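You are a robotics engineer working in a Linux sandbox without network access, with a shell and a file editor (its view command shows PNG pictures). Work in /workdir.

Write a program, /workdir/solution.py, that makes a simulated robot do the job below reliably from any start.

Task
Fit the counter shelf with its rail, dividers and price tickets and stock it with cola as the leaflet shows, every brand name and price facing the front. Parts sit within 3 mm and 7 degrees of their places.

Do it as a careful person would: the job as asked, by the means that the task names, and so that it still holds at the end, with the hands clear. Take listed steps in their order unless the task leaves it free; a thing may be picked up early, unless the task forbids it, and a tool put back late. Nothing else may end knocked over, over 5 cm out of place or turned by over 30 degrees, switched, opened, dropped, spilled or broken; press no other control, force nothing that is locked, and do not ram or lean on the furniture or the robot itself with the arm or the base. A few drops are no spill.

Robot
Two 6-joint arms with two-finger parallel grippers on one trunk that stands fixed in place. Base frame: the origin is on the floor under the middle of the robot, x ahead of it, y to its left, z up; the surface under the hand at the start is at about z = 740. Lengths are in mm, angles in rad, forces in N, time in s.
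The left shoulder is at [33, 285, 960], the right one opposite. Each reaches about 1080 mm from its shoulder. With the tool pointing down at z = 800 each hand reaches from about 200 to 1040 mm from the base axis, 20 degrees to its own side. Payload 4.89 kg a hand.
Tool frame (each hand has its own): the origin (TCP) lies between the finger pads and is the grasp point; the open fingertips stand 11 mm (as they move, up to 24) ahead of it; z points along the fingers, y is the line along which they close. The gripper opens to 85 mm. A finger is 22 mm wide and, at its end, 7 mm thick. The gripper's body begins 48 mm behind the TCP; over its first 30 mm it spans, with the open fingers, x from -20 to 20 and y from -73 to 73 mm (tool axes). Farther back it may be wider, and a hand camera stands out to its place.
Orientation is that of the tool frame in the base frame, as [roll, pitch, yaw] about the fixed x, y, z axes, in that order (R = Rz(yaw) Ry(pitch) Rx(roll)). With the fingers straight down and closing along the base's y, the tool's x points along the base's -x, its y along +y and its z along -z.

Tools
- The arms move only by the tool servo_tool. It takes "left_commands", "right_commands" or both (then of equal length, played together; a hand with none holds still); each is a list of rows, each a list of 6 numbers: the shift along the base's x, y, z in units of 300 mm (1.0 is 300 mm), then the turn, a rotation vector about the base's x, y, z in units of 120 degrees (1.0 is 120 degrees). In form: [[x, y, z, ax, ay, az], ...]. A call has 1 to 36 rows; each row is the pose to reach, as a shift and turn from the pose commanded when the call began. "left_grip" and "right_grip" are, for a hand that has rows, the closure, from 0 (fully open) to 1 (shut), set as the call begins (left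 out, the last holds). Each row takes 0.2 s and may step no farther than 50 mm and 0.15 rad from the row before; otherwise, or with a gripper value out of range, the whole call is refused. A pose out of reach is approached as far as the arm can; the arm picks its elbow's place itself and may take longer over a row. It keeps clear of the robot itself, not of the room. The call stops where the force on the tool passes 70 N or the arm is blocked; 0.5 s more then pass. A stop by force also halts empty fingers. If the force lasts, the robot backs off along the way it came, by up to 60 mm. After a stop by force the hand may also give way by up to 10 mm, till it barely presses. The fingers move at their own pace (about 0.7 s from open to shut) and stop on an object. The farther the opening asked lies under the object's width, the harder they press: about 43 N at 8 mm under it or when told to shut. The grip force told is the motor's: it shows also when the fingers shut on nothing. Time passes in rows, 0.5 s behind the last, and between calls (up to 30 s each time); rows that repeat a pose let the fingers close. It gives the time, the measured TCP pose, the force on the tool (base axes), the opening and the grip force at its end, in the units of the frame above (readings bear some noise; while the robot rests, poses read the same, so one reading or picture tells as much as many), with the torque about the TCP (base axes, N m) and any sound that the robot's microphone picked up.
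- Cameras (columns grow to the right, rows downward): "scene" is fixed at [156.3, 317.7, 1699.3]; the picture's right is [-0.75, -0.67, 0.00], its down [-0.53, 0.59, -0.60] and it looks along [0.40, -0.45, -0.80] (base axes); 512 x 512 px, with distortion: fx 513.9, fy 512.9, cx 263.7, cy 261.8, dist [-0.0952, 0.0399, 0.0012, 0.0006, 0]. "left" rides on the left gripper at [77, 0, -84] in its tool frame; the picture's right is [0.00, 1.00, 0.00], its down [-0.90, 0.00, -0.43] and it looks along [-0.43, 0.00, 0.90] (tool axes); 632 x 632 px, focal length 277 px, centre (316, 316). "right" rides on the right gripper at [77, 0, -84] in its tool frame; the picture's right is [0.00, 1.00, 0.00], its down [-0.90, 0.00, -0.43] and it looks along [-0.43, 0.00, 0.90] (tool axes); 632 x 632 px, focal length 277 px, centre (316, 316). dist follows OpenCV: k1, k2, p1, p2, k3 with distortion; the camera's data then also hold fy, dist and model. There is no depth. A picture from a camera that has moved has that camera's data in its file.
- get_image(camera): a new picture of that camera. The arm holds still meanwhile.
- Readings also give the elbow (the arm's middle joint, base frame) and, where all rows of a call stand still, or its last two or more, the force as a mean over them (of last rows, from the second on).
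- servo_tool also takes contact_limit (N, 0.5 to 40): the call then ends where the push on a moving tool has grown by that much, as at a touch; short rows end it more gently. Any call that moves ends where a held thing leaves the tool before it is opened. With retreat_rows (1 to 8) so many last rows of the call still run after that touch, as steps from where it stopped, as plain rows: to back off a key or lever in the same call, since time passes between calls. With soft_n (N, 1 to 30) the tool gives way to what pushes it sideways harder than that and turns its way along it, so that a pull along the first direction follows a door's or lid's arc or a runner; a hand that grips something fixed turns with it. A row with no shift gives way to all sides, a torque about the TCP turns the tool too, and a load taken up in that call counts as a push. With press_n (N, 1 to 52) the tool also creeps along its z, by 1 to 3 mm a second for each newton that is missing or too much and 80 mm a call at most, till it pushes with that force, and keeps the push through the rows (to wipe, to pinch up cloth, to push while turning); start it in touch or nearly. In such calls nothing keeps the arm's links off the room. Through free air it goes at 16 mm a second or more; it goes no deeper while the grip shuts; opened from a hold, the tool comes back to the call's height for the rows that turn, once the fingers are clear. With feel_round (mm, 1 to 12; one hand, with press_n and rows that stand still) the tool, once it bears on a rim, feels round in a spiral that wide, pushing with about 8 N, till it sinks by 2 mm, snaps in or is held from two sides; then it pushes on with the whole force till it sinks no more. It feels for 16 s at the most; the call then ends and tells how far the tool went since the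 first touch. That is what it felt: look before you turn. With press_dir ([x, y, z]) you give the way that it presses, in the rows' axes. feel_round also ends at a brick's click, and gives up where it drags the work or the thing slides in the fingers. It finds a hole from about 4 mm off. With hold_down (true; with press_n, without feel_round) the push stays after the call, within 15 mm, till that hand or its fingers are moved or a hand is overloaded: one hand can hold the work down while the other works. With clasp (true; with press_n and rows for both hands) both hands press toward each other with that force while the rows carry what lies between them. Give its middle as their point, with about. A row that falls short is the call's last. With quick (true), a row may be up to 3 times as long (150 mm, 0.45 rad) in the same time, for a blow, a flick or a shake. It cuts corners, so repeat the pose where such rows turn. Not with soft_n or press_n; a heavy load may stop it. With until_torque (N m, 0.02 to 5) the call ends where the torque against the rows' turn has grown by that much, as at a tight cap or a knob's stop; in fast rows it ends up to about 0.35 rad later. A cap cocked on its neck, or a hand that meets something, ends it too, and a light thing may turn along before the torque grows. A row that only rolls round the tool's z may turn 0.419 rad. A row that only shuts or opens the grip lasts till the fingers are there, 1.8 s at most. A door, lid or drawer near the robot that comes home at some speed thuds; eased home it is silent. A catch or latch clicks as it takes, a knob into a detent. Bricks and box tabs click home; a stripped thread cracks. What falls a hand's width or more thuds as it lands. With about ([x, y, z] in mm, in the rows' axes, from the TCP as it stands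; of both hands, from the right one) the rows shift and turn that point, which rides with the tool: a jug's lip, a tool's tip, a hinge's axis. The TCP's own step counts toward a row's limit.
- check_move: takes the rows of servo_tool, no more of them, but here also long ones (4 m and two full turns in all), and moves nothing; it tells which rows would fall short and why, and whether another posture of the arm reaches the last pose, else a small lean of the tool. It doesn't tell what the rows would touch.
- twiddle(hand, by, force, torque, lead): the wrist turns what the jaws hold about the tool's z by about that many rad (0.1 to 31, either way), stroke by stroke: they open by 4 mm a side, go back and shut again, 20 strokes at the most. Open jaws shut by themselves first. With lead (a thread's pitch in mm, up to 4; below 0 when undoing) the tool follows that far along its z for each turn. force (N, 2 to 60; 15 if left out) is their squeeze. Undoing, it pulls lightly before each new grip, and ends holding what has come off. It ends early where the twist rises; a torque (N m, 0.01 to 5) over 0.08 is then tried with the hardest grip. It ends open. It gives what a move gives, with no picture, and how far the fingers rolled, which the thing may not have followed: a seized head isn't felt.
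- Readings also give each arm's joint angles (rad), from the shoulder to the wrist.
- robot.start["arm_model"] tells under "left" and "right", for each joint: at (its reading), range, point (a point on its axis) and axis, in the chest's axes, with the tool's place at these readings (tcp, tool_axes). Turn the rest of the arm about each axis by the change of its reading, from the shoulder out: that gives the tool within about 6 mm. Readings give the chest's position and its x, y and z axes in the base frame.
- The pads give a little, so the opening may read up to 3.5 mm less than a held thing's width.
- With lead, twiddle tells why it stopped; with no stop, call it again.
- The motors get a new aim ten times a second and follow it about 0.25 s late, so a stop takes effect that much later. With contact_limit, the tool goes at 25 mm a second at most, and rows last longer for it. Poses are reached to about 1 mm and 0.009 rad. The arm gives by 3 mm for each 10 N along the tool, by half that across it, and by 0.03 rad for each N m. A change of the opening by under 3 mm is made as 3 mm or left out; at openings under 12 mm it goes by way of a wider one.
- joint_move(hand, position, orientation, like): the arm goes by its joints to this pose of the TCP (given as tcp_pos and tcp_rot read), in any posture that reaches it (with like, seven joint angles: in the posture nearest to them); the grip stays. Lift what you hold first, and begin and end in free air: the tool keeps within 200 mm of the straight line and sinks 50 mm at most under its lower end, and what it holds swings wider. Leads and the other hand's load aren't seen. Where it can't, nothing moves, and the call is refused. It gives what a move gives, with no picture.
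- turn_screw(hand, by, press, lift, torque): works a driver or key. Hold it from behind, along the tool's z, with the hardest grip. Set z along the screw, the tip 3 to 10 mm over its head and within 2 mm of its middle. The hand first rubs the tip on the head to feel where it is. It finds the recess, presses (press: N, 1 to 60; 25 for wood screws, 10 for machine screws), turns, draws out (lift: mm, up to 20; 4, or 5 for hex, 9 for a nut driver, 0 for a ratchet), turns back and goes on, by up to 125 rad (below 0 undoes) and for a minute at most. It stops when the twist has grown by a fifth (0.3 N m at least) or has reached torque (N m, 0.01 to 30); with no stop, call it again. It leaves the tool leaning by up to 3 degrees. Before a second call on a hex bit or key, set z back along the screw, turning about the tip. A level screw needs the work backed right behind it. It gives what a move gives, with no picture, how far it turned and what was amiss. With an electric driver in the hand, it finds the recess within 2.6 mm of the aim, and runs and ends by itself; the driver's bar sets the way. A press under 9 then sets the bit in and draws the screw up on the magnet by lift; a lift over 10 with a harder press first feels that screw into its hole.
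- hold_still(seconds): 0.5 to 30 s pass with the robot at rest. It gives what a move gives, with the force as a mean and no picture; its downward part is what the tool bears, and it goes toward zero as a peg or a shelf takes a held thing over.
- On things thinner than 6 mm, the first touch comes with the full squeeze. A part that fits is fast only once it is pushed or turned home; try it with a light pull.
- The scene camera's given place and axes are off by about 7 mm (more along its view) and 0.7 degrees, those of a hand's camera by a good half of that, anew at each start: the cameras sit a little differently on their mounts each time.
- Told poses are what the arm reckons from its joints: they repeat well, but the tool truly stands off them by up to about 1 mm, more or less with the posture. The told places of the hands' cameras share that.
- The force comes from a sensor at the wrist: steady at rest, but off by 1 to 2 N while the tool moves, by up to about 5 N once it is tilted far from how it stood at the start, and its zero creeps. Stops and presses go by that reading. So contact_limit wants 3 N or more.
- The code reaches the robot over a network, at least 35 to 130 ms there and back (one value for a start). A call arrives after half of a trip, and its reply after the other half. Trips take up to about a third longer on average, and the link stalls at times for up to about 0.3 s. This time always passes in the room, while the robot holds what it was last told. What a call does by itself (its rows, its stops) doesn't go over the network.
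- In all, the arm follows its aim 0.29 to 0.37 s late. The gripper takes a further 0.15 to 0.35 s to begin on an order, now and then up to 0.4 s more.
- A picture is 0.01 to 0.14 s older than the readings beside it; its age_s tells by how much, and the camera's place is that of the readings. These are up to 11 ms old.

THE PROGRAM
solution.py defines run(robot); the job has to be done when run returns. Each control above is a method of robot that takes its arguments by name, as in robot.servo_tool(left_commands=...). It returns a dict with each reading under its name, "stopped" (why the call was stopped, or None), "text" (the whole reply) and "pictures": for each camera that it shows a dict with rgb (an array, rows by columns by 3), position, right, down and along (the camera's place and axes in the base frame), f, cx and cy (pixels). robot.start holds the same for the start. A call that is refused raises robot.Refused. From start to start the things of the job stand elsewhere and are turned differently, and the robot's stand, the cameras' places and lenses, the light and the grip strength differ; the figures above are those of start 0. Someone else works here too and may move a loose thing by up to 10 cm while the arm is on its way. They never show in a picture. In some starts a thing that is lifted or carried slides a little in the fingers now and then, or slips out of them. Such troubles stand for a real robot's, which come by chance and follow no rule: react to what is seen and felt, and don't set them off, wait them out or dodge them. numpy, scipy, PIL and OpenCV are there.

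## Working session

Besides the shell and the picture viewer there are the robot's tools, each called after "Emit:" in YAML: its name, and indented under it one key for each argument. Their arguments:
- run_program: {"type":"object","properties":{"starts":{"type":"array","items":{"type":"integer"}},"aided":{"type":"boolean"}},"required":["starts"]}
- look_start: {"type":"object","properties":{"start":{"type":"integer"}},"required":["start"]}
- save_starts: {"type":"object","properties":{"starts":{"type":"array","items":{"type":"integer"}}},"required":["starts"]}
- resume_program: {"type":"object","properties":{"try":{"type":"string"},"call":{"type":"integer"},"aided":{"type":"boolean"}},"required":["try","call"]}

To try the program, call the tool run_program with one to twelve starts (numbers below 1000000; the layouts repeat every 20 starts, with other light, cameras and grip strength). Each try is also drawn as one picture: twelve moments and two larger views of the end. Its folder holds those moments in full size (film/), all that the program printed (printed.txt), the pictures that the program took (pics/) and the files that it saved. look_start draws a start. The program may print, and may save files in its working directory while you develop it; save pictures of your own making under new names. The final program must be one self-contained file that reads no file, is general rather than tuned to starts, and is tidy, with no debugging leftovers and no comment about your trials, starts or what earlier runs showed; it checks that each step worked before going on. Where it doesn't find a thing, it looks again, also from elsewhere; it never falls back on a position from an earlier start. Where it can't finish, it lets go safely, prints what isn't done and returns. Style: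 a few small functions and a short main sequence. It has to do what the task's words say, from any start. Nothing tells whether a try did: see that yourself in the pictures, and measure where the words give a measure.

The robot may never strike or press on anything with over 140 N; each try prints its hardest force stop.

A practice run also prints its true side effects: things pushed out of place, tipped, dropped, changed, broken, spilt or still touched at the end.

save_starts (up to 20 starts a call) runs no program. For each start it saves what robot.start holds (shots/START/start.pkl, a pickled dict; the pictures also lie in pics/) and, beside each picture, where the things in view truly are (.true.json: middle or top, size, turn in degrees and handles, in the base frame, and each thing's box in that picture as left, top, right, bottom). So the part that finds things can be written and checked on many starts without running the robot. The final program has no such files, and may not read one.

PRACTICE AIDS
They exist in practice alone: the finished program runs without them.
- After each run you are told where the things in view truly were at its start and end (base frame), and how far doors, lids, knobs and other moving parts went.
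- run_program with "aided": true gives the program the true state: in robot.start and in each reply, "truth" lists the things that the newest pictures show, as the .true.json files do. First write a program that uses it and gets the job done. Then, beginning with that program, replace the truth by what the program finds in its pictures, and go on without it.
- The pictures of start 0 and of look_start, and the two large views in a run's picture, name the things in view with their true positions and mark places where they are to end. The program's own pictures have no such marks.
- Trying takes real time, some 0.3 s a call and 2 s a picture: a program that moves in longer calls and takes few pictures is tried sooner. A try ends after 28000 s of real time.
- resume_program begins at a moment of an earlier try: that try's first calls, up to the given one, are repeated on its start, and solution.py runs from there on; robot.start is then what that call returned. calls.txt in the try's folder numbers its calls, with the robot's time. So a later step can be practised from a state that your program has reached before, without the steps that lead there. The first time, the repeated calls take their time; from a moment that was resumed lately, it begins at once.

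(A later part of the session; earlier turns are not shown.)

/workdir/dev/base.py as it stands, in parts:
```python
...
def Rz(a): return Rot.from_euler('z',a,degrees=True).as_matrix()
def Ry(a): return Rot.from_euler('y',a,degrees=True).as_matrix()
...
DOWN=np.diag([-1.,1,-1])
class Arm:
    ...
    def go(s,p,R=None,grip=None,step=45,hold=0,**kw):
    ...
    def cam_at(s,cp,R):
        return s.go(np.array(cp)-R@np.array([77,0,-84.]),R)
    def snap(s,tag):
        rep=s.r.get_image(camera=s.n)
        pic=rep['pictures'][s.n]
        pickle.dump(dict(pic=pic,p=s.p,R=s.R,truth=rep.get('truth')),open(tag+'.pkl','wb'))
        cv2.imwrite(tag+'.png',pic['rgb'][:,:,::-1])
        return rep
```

Emit:
run_program:
  starts: [0]
  aided: true

```text
start 0: the program ran to its end; ended at 30 s after 31 calls; force stops 0; side effects: none; picture: runs/003_start0/film.png
truly, at the start (base frame, mm): front rail middle [469.0, -161.0, 770.0], turned -91.0 degrees; shelf divider middle [435.0, -68.0, 778.0], turned -91.0 degrees; shelf divider middle [432.0, -252.0, 778.0], turned -91.0 degrees; shelf divider middle [399.0, -59.0, 778.0], turned -91.0 degrees; yellow price ticket middle [395.0, -299.0, 773.0], turned -91.0 degrees; green price ticket middle [396.0, -204.0, 773.0], turned -91.0 degrees; small cola bottle middle [830.0, 90.0, 838.0], turned -47.0 degrees; small cola bottle middle [653.0, 291.0, 838.0], turned -5.0 degrees; small cola bottle middle [662.0, 147.0, 838.0], turned 72.0 degrees; small cola bottle middle [555.0, 102.0, 838.0], turned 8.0 degrees; slim cola can middle [596.0, -453.0, 807.0], turned 164.0 degrees; slim cola can middle [677.0, -598.0, 807.0], turned -122.0 degrees; slim cola can middle [742.0, -407.0, 807.0], turned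 18.0 degrees; slim cola can middle [447.0, -584.0, 807.0], turned -39.0 degrees; counter shelf middle [627.0, -150.0, 790.0], turned -90.0 degrees; leaflet middle [971.0, -217.0, 873.0], turned -87.0 degrees
truly, at the end (base frame, mm): front rail middle [469.0, -161.0, 770.0], turned -91.0 degrees; shelf divider middle [435.0, -68.0, 778.0], turned -91.0 degrees; shelf divider middle [432.0, -252.0, 778.0], turned -91.0 degrees; shelf divider middle [399.0, -59.0, 778.0], turned -91.0 degrees; yellow price ticket middle [395.0, -299.0, 773.0], turned -91.0 degrees; green price ticket middle [396.0, -204.0, 773.0], turned -91.0 degrees; small cola bottle middle [830.0, 90.0, 838.0], turned -47.0 degrees; small cola bottle middle [653.0, 291.0, 838.0], turned -5.0 degrees; small cola bottle middle [662.0, 147.0, 838.0], turned 72.0 degrees; small cola bottle middle [555.0, 102.0, 838.0], turned 8.0 degrees; slim cola can middle [596.0, -453.0, 807.0], turned 164.0 degrees; slim cola can middle [677.0, -598.0, 807.0], turned -122.0 degrees; slim cola can middle [742.0, -407.0, 807.0], turned 18.0 degrees; slim cola can middle [447.0, -584.0, 807.0], turned -39.0 degrees; slotted block middle [433.0, -160.0, 750.0], turned -91.0 degrees; counter shelf middle [627.0, -150.0, 790.0], turned -90.0 degrees
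85.2 t 3.3 []
right to [ 780. -217. 1080.] got [779.7, -217.4, 1080.6] [-3.14, 0.342, -3.14] F [0.3, -0.5, 0.0] w 85.2 t 4.7 []
clock: 4.7
left_tcp_pos: [499.6, 349.5, 1100.4]
left_tcp_rot: [-3.141, 0.002, -3.14]
left_contact_force: [0.1, 0.0, -0.4]
left_torque: [0.0, -0.01, -0.01]
left_grip_width: 85.2
left_grasp_force: 0.0
left_joint angles: [-0.147, -0.155, 0.0, 1.824, 1.669, 1.571, -0.147]
left_elbow: [-4.1, 402.9, 1380.0]
right_tcp_pos: [779.7, -217.4, 1080.6]
right_tcp_rot: [-3.14, 0.342, -3.14]
right_contact_force: [0.3, -0.5, 0.0]
right_torque: [0.02, 0.02, 0.03]
right_grip_width: 85.2
right_grasp_force: 0.1
right_joint angles: [0.106, 0.429, 0.0, 1.326, 2.094, 1.609, 0.099]
right_elbow: [235.1, -394.0, 1347.0]
right joints allow a turn about the tool's z of: [2.967, -3.142]
chest position: [-0.2, 0.0, 960.0]
chest axes: [[1.0, 0.0, 0.0], [0.0, 1.0, 0.0], [0.0, 0.0, 1.0]]
right to [ 884. -350.  973.] got [883.5, -350.8, 972.7] [3.138, 0.089, -3.14] F [1.2, 0.5, 0.2] w 85.2 t 6.5 []
right to [ 884. -260.  973.] got [883.8, -261.7, 972.8] [3.14, 0.089, -3.14] F [0.7, 0.4, 0.2] w 85.2 t 8.7 []
right to [ 884. -170.  973.] got [883.7, -171.4, 972.9] [-3.141, 0.089, -3.14] F [0.5, -0.2, -0.5] w 85.2 t 10.2 []
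right to [884. -80. 973.] got [883.4, -82.0, 972.6] [-3.141, 0.089, -3.14] F [-0.4, 0.4, -0.8] w 85.2 t 11.6 []
right to [ 700. -150. 1050.] got [700.5, -150.2, 1049.9] [3.14, 0.002, -3.14] F [0.4, -0.8, 0.1] w 85.2 t 14.5 []
right to [ 660.3 -150.   941. ] got [660.8, -149.7, 941.2] [3.14, -0.445, 3.137] F [0.4, -0.8, -0.5] w 85.2 t 16.0 []
right to [ 660.3 -150.   841. ] got [660.4, -151.2, 840.6] [3.14, -0.444, 3.136] F [0.6, 0.2, -0.5] w 85.2 t 18.4 []
right to [ 597. -240.  846.] got [596.1, -241.1, 846.0] [-3.141, 0.002, 3.138] F [0.2, -0.2, -0.5] w 85.2 t 20.2 []
right to [ 597. -150.  846.] got [596.5, -149.9, 845.8] [-3.136, 0.002, 3.138] F [0.2, -0.7, -1.1] w 85.2 t 21.5 []
right to [597. -70. 846.] got [596.9, -70.2, 845.7] [-3.136, 0.0, 3.138] F [0.6, -0.1, -0.3] w 85.2 t 22.8 []
right to [ 463.3 -160.   891. ] got [463.5, -159.9, 891.8] [-3.14, -0.438, 3.136] F [0.8, -0.6, -0.1] w 85.2 t 24.5 []
right to [ 397. -250.  846.] got [396.4, -250.2, 846.3] [-3.141, 0.005, 3.138] F [0.1, -0.1, 0.1] w 85.2 t 26.2 []
right to [ 397. -100.  846.] got [396.5, -99.9, 845.8] [-3.135, 0.003, 3.138] F [0.2, -0.3, 0.3] w 85.2 t 27.9 []
right to [ 391.1 -250.   827.4] got [390.7, -250.7, 827.4] [-3.141, 0.349, -3.14] F [0.5, 0.3, 0.0] w 85.2 t 29.6 []
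```

```bash
cd /workdir; ls runs/003_start0 runs/003_start0/*/; head -c 1500 runs/003_start0/printed.txt; cat runs/003_start0/calls.txt | head -5; python3 -c "
import cv2,numpy as np
d='runs/003_start0/'
im=cv2.imread(d+'leaf_all.png')[::-1,::-1]
cv2.imwrite('pics/a.png',cv2.resize(im,None,fx=2,fy=2,interpolation=cv2.INTER_CUBIC))
ims=[cv2.imread(d+f'leaf{i}.png')[::-1,::-1] for i in (3,2,1,0)]
cv2.imwrite('pics/b.png',np.vstack([np.hstack(ims[:2]),np.hstack(ims[2:])]))
"
```

```text
runs/003_start0:
calls.txt
film
film.png
leaf0.pkl
leaf0.png
leaf1.pkl
leaf1.png
leaf2.pkl
leaf2.png
leaf3.pkl
leaf3.png
leaf_all.pkl
leaf_all.png
pics
printed.txt
rack_l.pkl
rack_l.png
rack_r.pkl
rack_r.png
rack_r2.pkl
rack_r2.png
rack_top.pkl
rack_top.png
shelf_l.pkl
shelf_l.png
shelf_m.pkl
shelf_m.png
shelf_r.pkl
shelf_r.png
shelf_top.pkl
shelf_top.png
shelf_top2.pkl
shelf_top2.png
solution.py

runs/003_start0/film/:
00_0s.png
01_7s.png
02_7s.png
03_12s.png
04_12s.png
05_18s.png
06_18s.png
07_25s.png
08_25s.png
09_30s.png
10_30s.png
11_30s.png

runs/003_start0/pics/:
000_left.json
000_left.png
000_right.json
000_right.png
000_scene.json
000_scene.png
004_right.json
004_right.png
007_right.json
007_right.png
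009_right.json
009_right.png
011_right.json
011_right.png
014_right.json
014_right.png
017_right.json
017_right.png
020_right.json
020_right.png
022_right.json
022_right.png
024_right.json
024_right.png
026_right.json
026_right.png
029_right.json
029_right.png
031_right.json
031_right.png
033_right.json
033_right.png
036_right.json
036_right.png
[{'name': 'front rail', 'centre': [469.0, -161.0, 770.0], 'size': [342.0, 5.0, 45.0], 'yaw': -91.0, 'tilt': 0, 'foot_top_z': [748.0, 793.0]}, {'name': 'shelf divider', 'centre': [435.0, -68.0, 778.0], 'size': [123.0, 4.0, 60.0], 'yaw': -91.0, 'tilt': 0, 'foot_top_z': [748.0, 808.0]}, {'name': 'shelf divider', 'centre': [432.0, -252.0, 778.0], 'size': [123.0, 4.0, 60.0], 'yaw': -91.0, 'tilt': 0, 'foot_top_z': [748.0, 808.0]}, {'name': 'shelf divider', 'centre': [399.0, -59.0, 778.0], 'size': [123.0, 4.0, 60.0], 'yaw': -91.0, 'tilt': 0, 'foot_top_z': [748.0, 808.0]}, {'name': 'yellow price ticket', 'centre': [395.0, -299.0, 773.0], 'size': [56.0, 5.0, 50.0], 'yaw': -91.0, 'tilt': 0, 'foot_top_z': [748.0, 798.0]}, {'name': 'green price ticket', 'centre': [396.0, -204.0, 773.0], 'size': [56.0, 5.0, 50.0], 'yaw': -91.0, 'tilt': 0, 'foot_top_z': [748.0, 798.0]}, {'name': 'small cola bottle', 'centre': [830.0, 90.0, 838.0], 'size': [55.0, 55.0, 196.0], 'yaw': -47.0, 'tilt': 0, 'foot_top_z': [740.0, 936.0]}, {'name': 'small cola bottle', 'centre': [653.0, 291.0, 838.0], 'size': [55.0, 55.0, 196.0], 'yaw': -5.0, 'tilt': 0, 'foot_top_z': [740.0, 936.0]}, {'name': 'small cola bottle', 'centre': [662.0, 147.0, 838.0], 'size': [55.0, 55.0, 196.0], 'yaw': 72.0, 'tilt': 0, 'foot_top_z': [740.0, 936.0]}, {'name': 'small cola bottle', 'centre': [555.0, 102.0, 838.0], 'size': [55.0, 55.0, 196.0], 'yaw': 8.0, 'tilt': 0, 'foot_top_z': [740.0, 936.0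]}, {'name': 'slim cola can', 'centre': [596.0, 1 1.8 s servo_tool
2 3.3 s servo_tool
3 4.7 s servo_tool
4 4.8 s get_image
5 6.5 s servo_tool
```

View /workdir/pics/b.png

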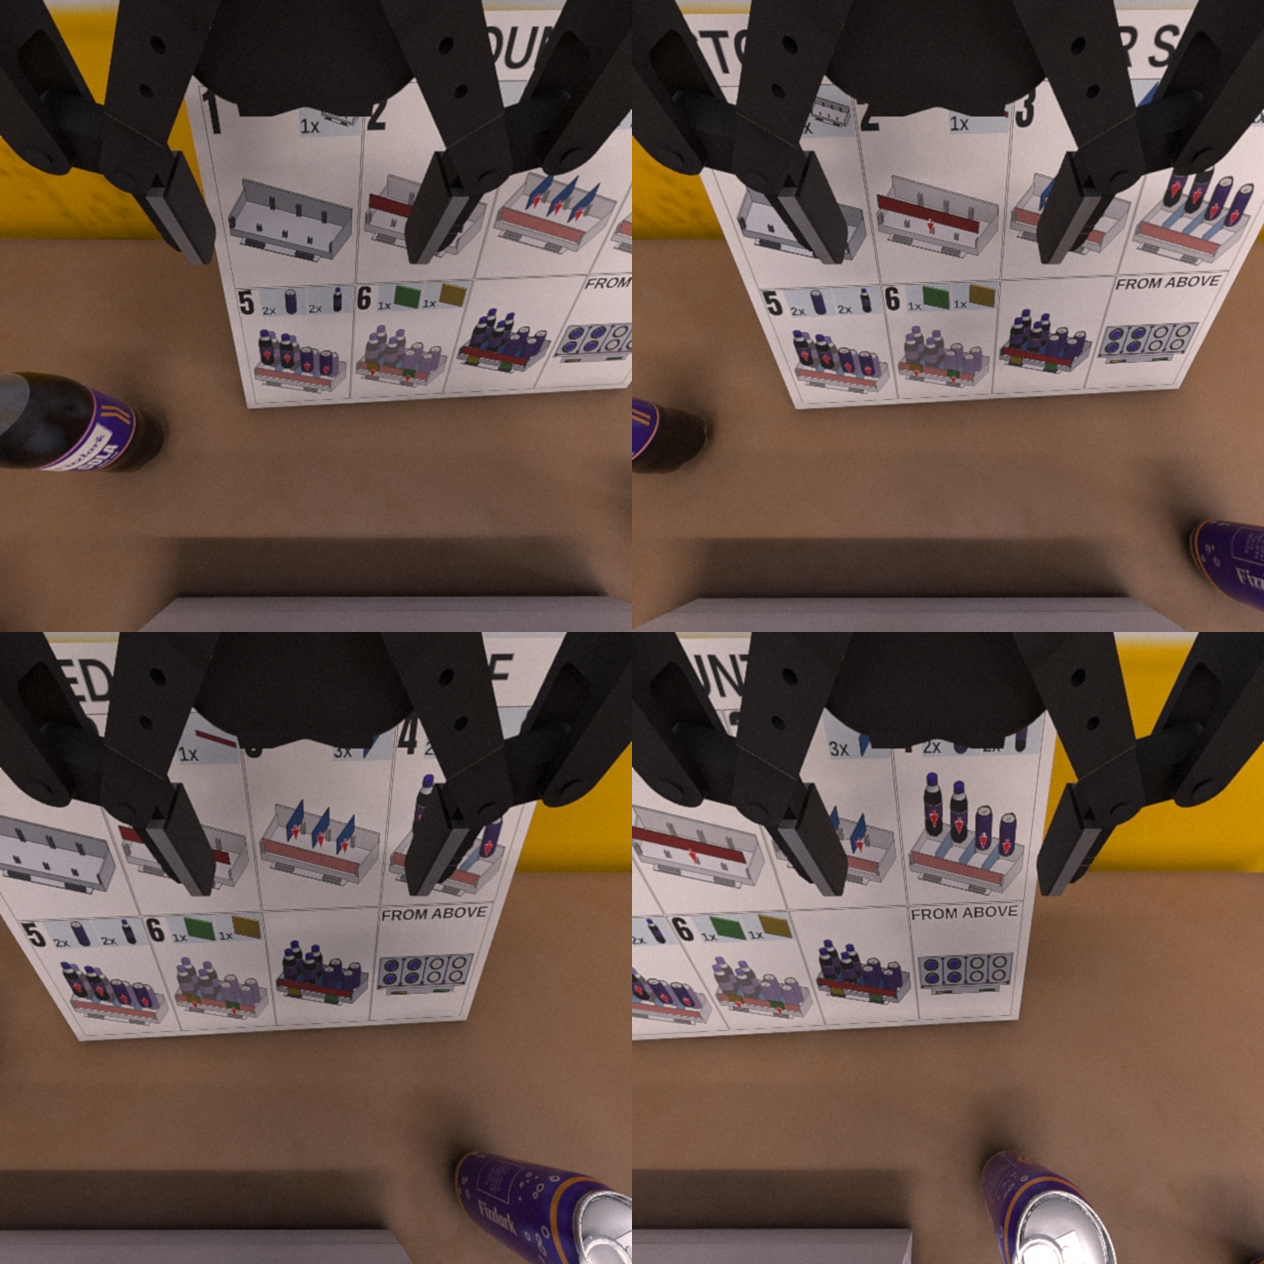

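View /workdir/runs/003_start0/film.png

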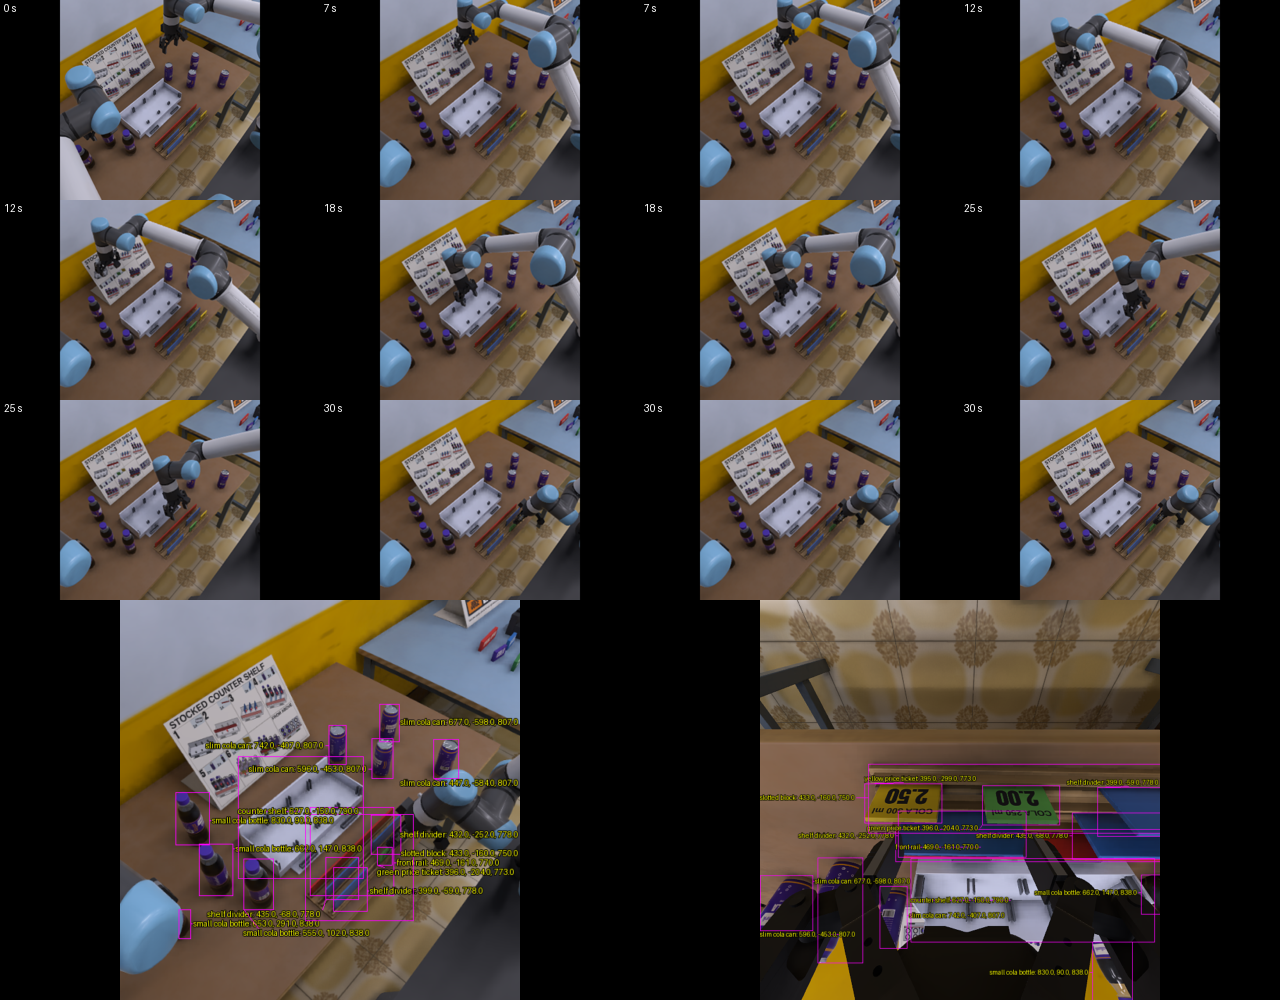

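```bash
cd /workdir; cat > dev/mont.py <<'EOF'
import sys,cv2,numpy as np
out=sys.argv[1]; ncol=int(sys.argv[2]); sc=float(sys.argv[3])
ims=[cv2.imread(f)[::-1,::-1] for f in sys.argv[4:]]
ims=[cv2.resize(i,None,fx=sc,fy=sc,interpolation=cv2.INTER_CUBIC if sc>1 else cv2.INTER_AREA) for i in ims]
while len(ims)%ncol: ims.append(ims[0]*0)
cv2.imwrite(out,np.vstack([np.hstack(ims[i:i+ncol]) for i in range(0,len(ims),ncol)]))
EOF
d=runs/003_start0; python3 dev/mont.py pics/a.png 2 1.3 $d/shelf_top.png $d/shelf_top2.png $d/shelf_l.png $d/shelf_r.png; python3 dev/mont.py pics/b.png 2 1.3 $d/rack_top.png $d/rack_r2.png $d/rack_l.png $d/rack_r.png
```

```text
(no output)
```

View /workdir/pics/a.png

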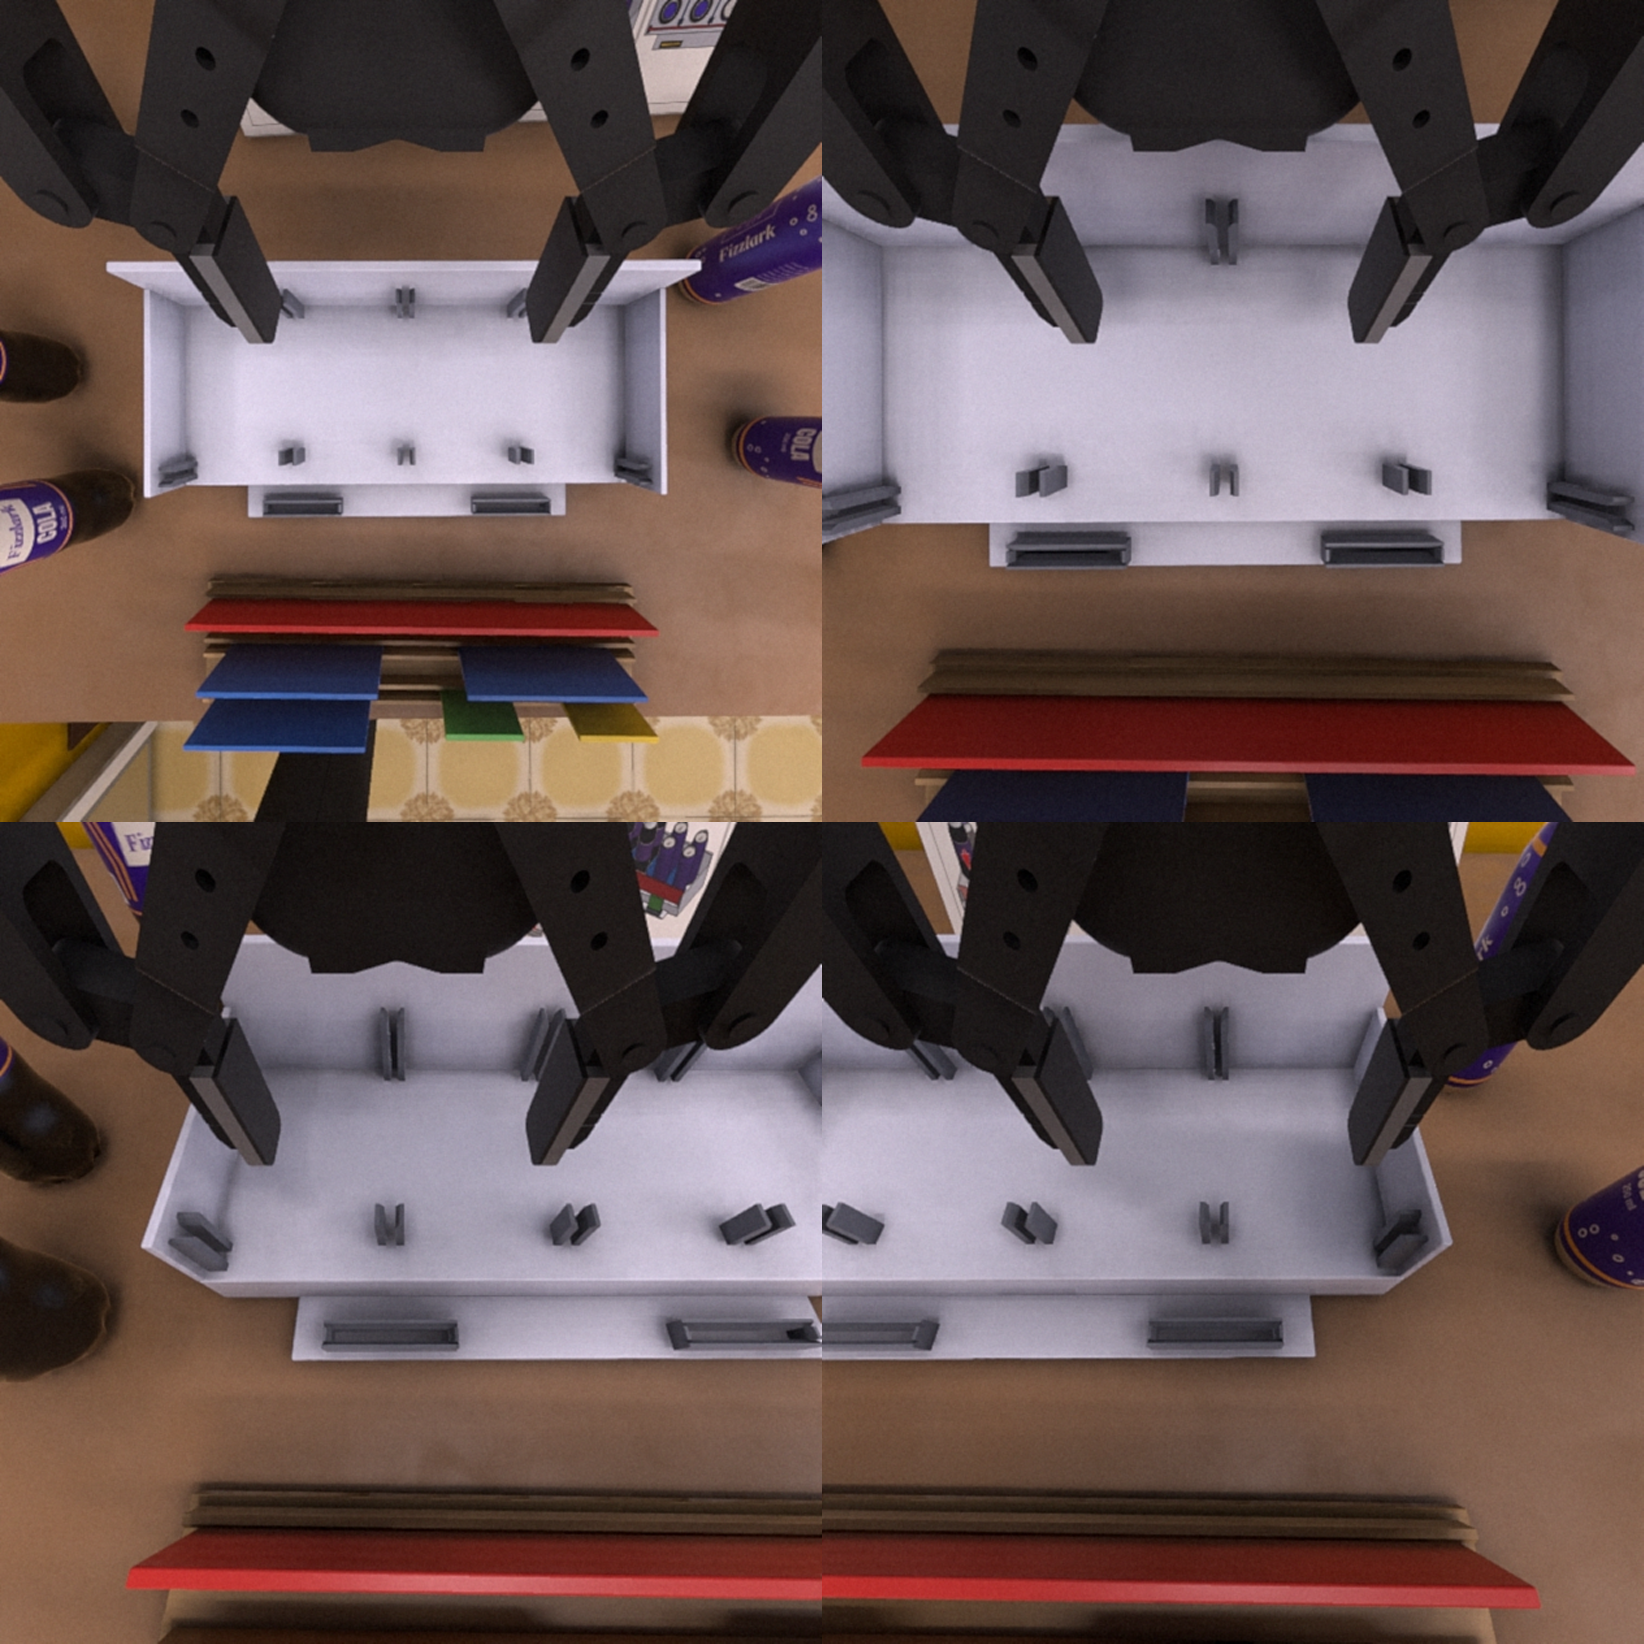

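View /workdir/pics/b.png

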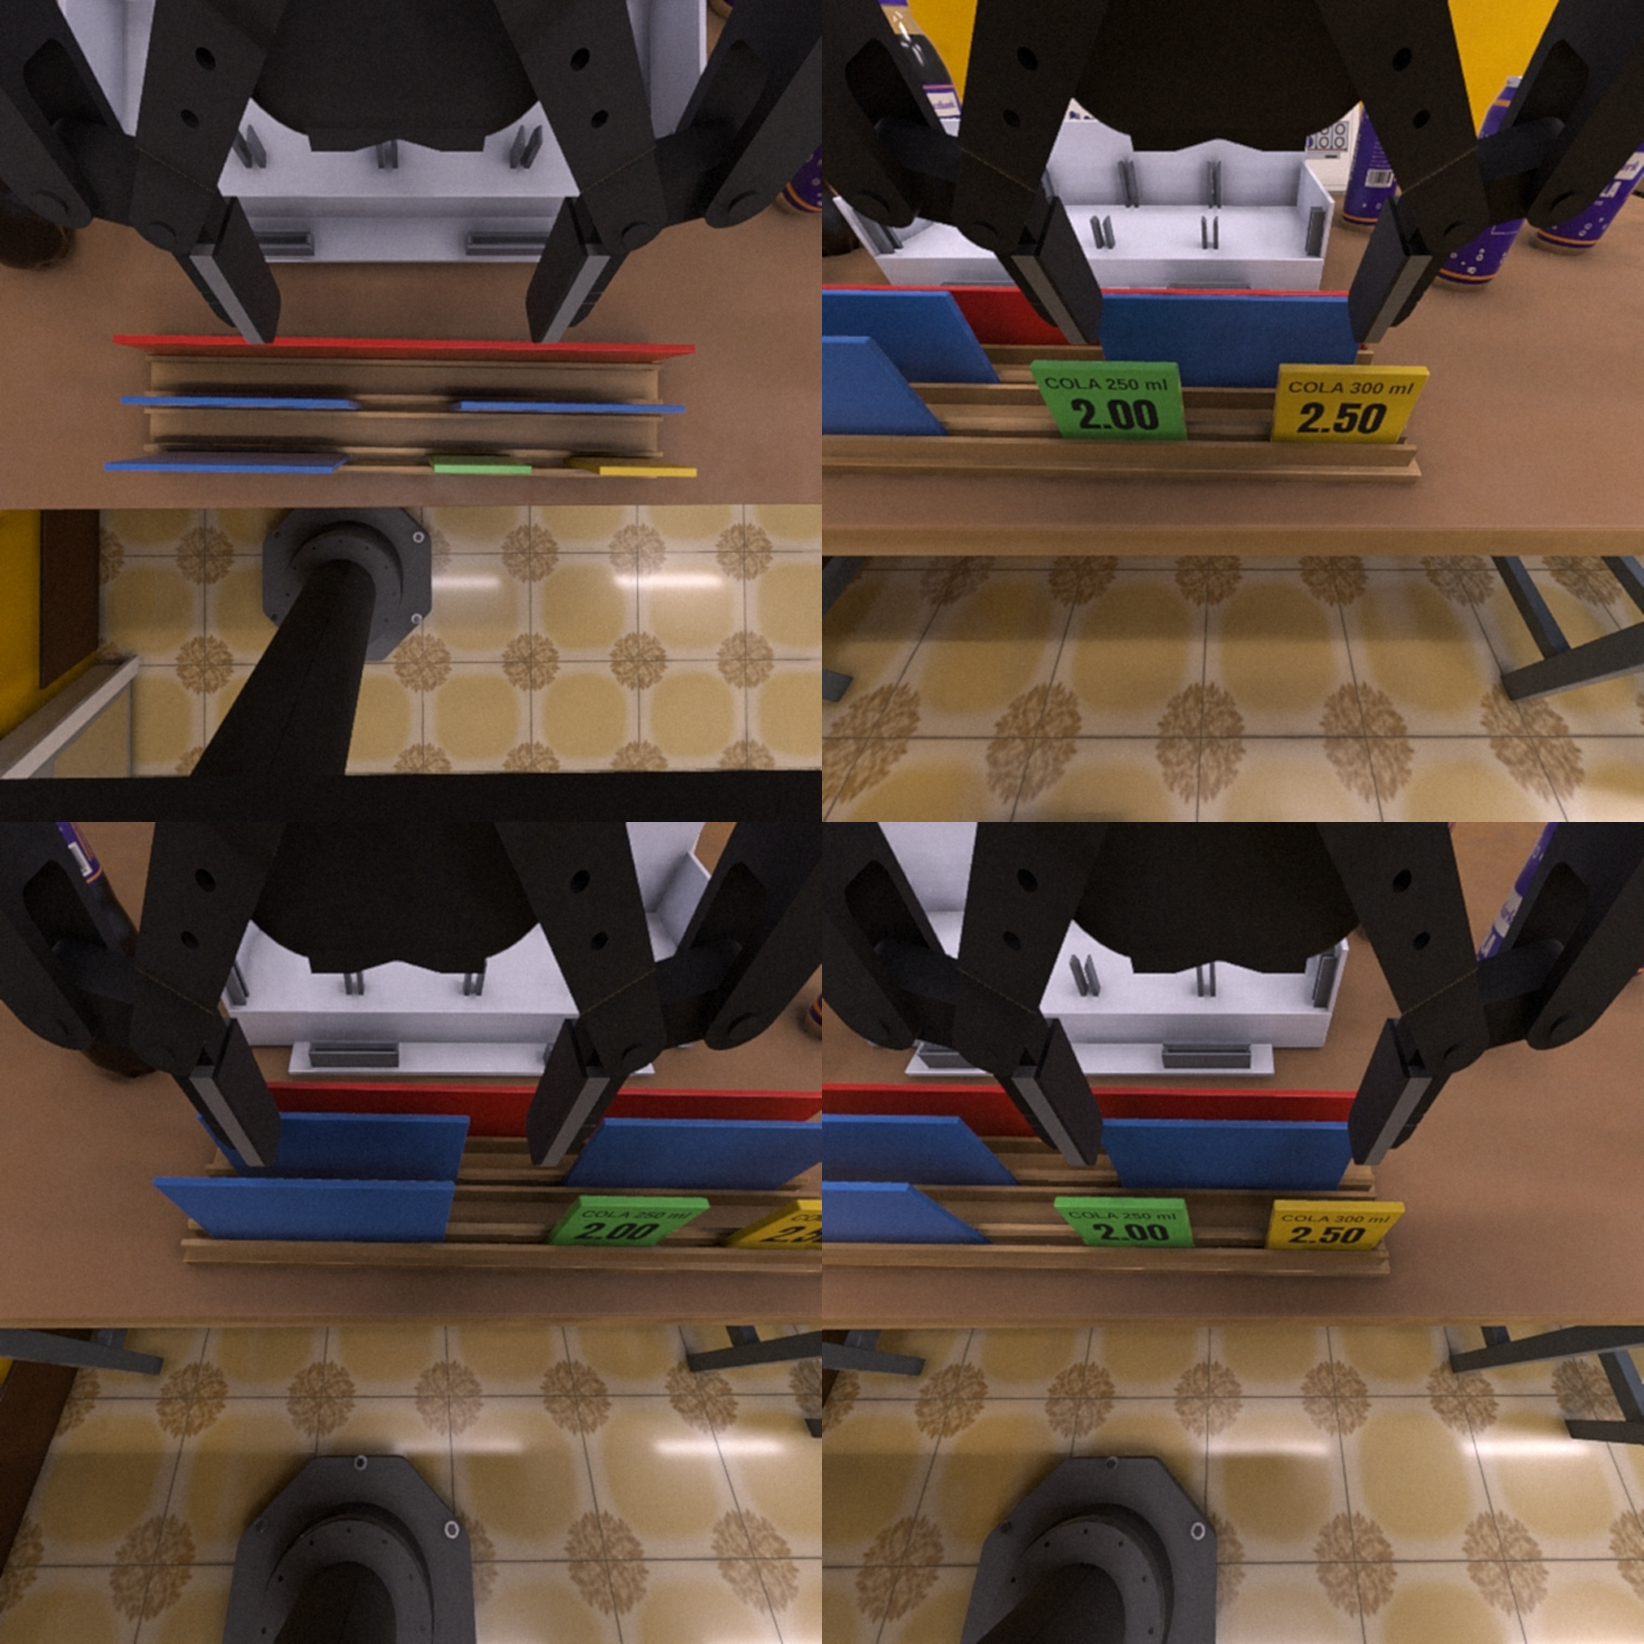

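```bash
cd /workdir; python3 -c "
import pickle,numpy as np,cv2
from scipy.spatial.transform import Rotation as Rot
ims=[]
for s in range(20):
    st=pickle.load(open(f'shots/{s}/start.pkl','rb'))
    o=str(s)
    for h in ['left','right']:
        p=st['pictures'][h]
        R=Rot.from_euler('xyz',st[h+'_tcp_rot']).as_matrix()
        o+=' %s f %.1f c %s %s pos %s al %s'%(p['rgb'].shape[:2],p['f'],(p['cx'],p['cy']),p.get('dist'),(R.T@(p['position']-st[h+'_tcp_pos'])).round(1),(R.T@p['along']).round(3))
    print(o)
    ims.append(cv2.resize(st['pictures']['right']['rgb'][::-1,::-1,::-1],(316,316),interpolation=cv2.INTER_AREA))
cv2.imwrite('pics/a.png',np.vstack([np.hstack(ims[i:i+5]) for i in range(0,20,5)]))
"
cat dev/base.py > solution.py; cat >> solution.py <<'EOF'
def look(A,cp,tgt,yaw_hint=None,off=0):
    cp=np.array(cp,float); d=np.array(tgt,float)-cp; d/=np.linalg.norm(d)
    yaw=np.degrees(np.arctan2(d[1],d[0])) if yaw_hint is None else yaw_hint
    h=Rz(-yaw)@d
    ang=np.degrees(np.arctan2(h[0],-h[2]))
    return A.cam_at(cp,Rz(yaw)@Ry(25.5-ang-off)@DOWN)
def run(robot):
    L=Arm(robot,'left'); R=Arm(robot,'right')
    L.go([400,450,1150])
    R.go([650,-217,1100],grip=1.0)
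    R.snap('closed')
    R.go([650,-217,1100],grip=0.75,hold=4);R.snap('g75')
    R.go([650,-217,1100],grip=0.5,hold=4);R.snap('g50')
    R.go([650,-217,1100],grip=0.25,hold=4);R.snap('g25')
    R.go([650,-217,1100],grip=0.0,hold=4);R.snap('g0')
    n=0
    for yaw in [0,-60,-120,-160,-90,0,45,90,150]:
        Rm=Rz(yaw)@Ry(15)@DOWN
        R.cam_at(np.array([627,-150,1060])-Rz(yaw)@[110,0,0],Rm); R.snap(f'sh{n}'); n+=1
    R.go([620,-150,1000],Rz(90)@DOWN)
    for yaw,p in [(90,[590,-150,880]),(90,[590,-30,880]),(90,[680,-150,890]),(90,[560,-230,860]),(0,[600,-150,880]),(-90,[590,-150,880]),(-90,[590,-250,880]),(-90,[680,-200,890]),(-90,[560,-100,860])]:
        R.go(p,Rz(yaw)@DOWN); R.snap(f'sh{n}'); n+=1
    R.go([600,-150,950],DOWN)
    for i,y in enumerate([-240,-150,-70]):
        R.cam_at([480,y,860],Ry(-30)@DOWN); R.snap(f'fr{i}')
    R.go([700,-200,1100],DOWN)
EOF
```

```text
0 (632, 632) f 277.2 c (316.0, 316.0) None pos [ 78.2   0.4 -84.6] al [-0.432 -0.001  0.902] (632, 632) f 277.2 c (316.0, 316.0) None pos [ 76.8   1.1 -83.8] al [-0.432 -0.001  0.902]
1 (632, 632) f 277.2 c (316.0, 316.0) None pos [ 78.3   0.3 -84.9] al [-0.43   0.001  0.903] (632, 632) f 277.2 c (316.0, 316.0) None pos [ 76.7   1.2 -83.9] al [-0.431  0.002  0.902]
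2 (632, 632) f 277.2 c (316.0, 316.0) None pos [ 78.4   0.6 -85. ] al [-0.43  -0.001  0.903] (632, 632) f 277.2 c (316.0, 316.0) None pos [ 76.8   1.1 -83.7] al [-0.431 -0.001  0.903]
3 (632, 632) f 277.2 c (316.0, 316.0) None pos [ 78.3   0.6 -84.5] al [-0.43  -0.     0.903] (632, 632) f 277.2 c (316.0, 316.0) None pos [ 76.8   1.2 -83.9] al [-0.43   0.     0.903]
4 (632, 632) f 277.2 c (316.0, 316.0) None pos [ 78.    0.3 -84.7] al [-0.431  0.     0.903] (632, 632) f 277.2 c (316.0, 316.0) None pos [ 76.8   0.9 -83.9] al [-0.43   0.001  0.903]
5 (632, 632) f 277.2 c (316.0, 316.0) None pos [ 78.    0.6 -84.6] al [-0.429  0.     0.903] (632, 632) f 277.2 c (316.0, 316.0) None pos [ 76.6   1.3 -84.2] al [-0.429  0.     0.903]
6 (632, 632) f 277.2 c (316.0, 316.0) None pos [ 78.2   0.2 -85. ] al [-0.43  -0.     0.903] (632, 632) f 277.2 c (316.0, 316.0) None pos [ 76.6   1.1 -83.9] al [-0.43  -0.001  0.903]
7 (632, 632) f 277.2 c (316.0, 316.0) None pos [ 78.1   0.2 -84.9] al [-0.431 -0.001  0.902] (632, 632) f 277.2 c (316.0, 316.0) None pos [ 76.9   1.2 -83.8] al [-0.43  -0.     0.903]
8 (632, 632) f 277.2 c (316.0, 316.0) None pos [ 78.1   0.7 -84.8] al [-0.431 -0.002  0.902] (632, 632) f 277.2 c (316.0, 316.0) None pos [ 76.8   1.1 -83.9] al [-0.432 -0.002  0.902]
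9 (632, 632) f 277.2 c (316.0, 316.0) None pos [ 78.4   0.4 -84.7] al [-0.431  0.002  0.903] (632, 632) f 277.2 c (316.0, 316.0) None pos [ 76.5   1.2 -83.7] al [-0.431  0.     0.902]
10 (632, 632) f 277.2 c (316.0, 316.0) None pos [ 78.4   0.5 -84.9] al [-0.43  -0.002  0.903] (632, 632) f 277.2 c (316.0, 316.0) None pos [ 76.7   1.4 -84. ] al [-0.429 -0.003  0.903]
11 (632, 632) f 277.2 c (316.0, 316.0) None pos [ 78.2   0.4 -84.5] al [-0.43  -0.     0.903] (632, 632) f 277.2 c (316.0, 316.0) None pos [ 76.6   1.4 -83.9] al [-0.43  -0.     0.903]
12 (632, 632) f 277.2 c (316.0, 316.0) None pos [ 78.5   0.5 -84.9] al [-0.43   0.001  0.903] (632, 632) f 277.2 c (316.0, 316.0) None pos [ 76.8   1.2 -84. ] al [-0.431 -0.001  0.902]
13 (632, 632) f 277.2 c (316.0, 316.0) None pos [ 78.    0.4 -84.9] al [-0.43   0.     0.903] (632, 632) f 277.2 c (316.0, 316.0) None pos [ 76.9   0.9 -84. ] al [-0.43  -0.     0.903]
14 (632, 632) f 277.2 c (316.0, 316.0) None pos [ 78.3   0.8 -85. ] al [-0.43  -0.     0.903] (632, 632) f 277.2 c (316.0, 316.0) None pos [ 77.    1.1 -83.8] al [-0.43  -0.002  0.903]
15 (632, 632) f 277.2 c (316.0, 316.0) None pos [ 78.2   0.6 -84.8] al [-0.431  0.001  0.902] (632, 632) f 277.2 c (316.0, 316.0) None pos [ 76.8   1.2 -83.9] al [-0.431 -0.     0.902]
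16 (632, 632) f 277.2 c (316.0, 316.0) None pos [ 78.2   0.7 -84.9] al [-0.429  0.     0.903] (632, 632) f 277.2 c (316.0, 316.0) None pos [ 76.9   1.2 -83.9] al [-0.429 -0.001  0.903]
17 (632, 632) f 277.2 c (316.0, 316.0) None pos [ 78.5   0.5 -84.6] al [-0.43   0.     0.903] (632, 632) f 277.2 c (316.0, 316.0) None pos [ 76.9   1.1 -83.6] al [-0.431  0.     0.902]
18 (632, 632) f 277.2 c (316.0, 316.0) None pos [ 78.3   0.6 -84.7] al [-0.431  0.001  0.902] (632, 632) f 277.2 c (316.0, 316.0) None pos [ 76.9   1.  -84.1] al [-0.431  0.001  0.902]
19 (632, 632) f 277.2 c (316.0, 316.0) None pos [ 78.    0.7 -85.1] al [-0.43  -0.002  0.903] (632, 632) f 277.2 c (316.0, 316.0) None pos [ 76.8   1.3 -83.9] al [-0.43  -0.     0.903]
```

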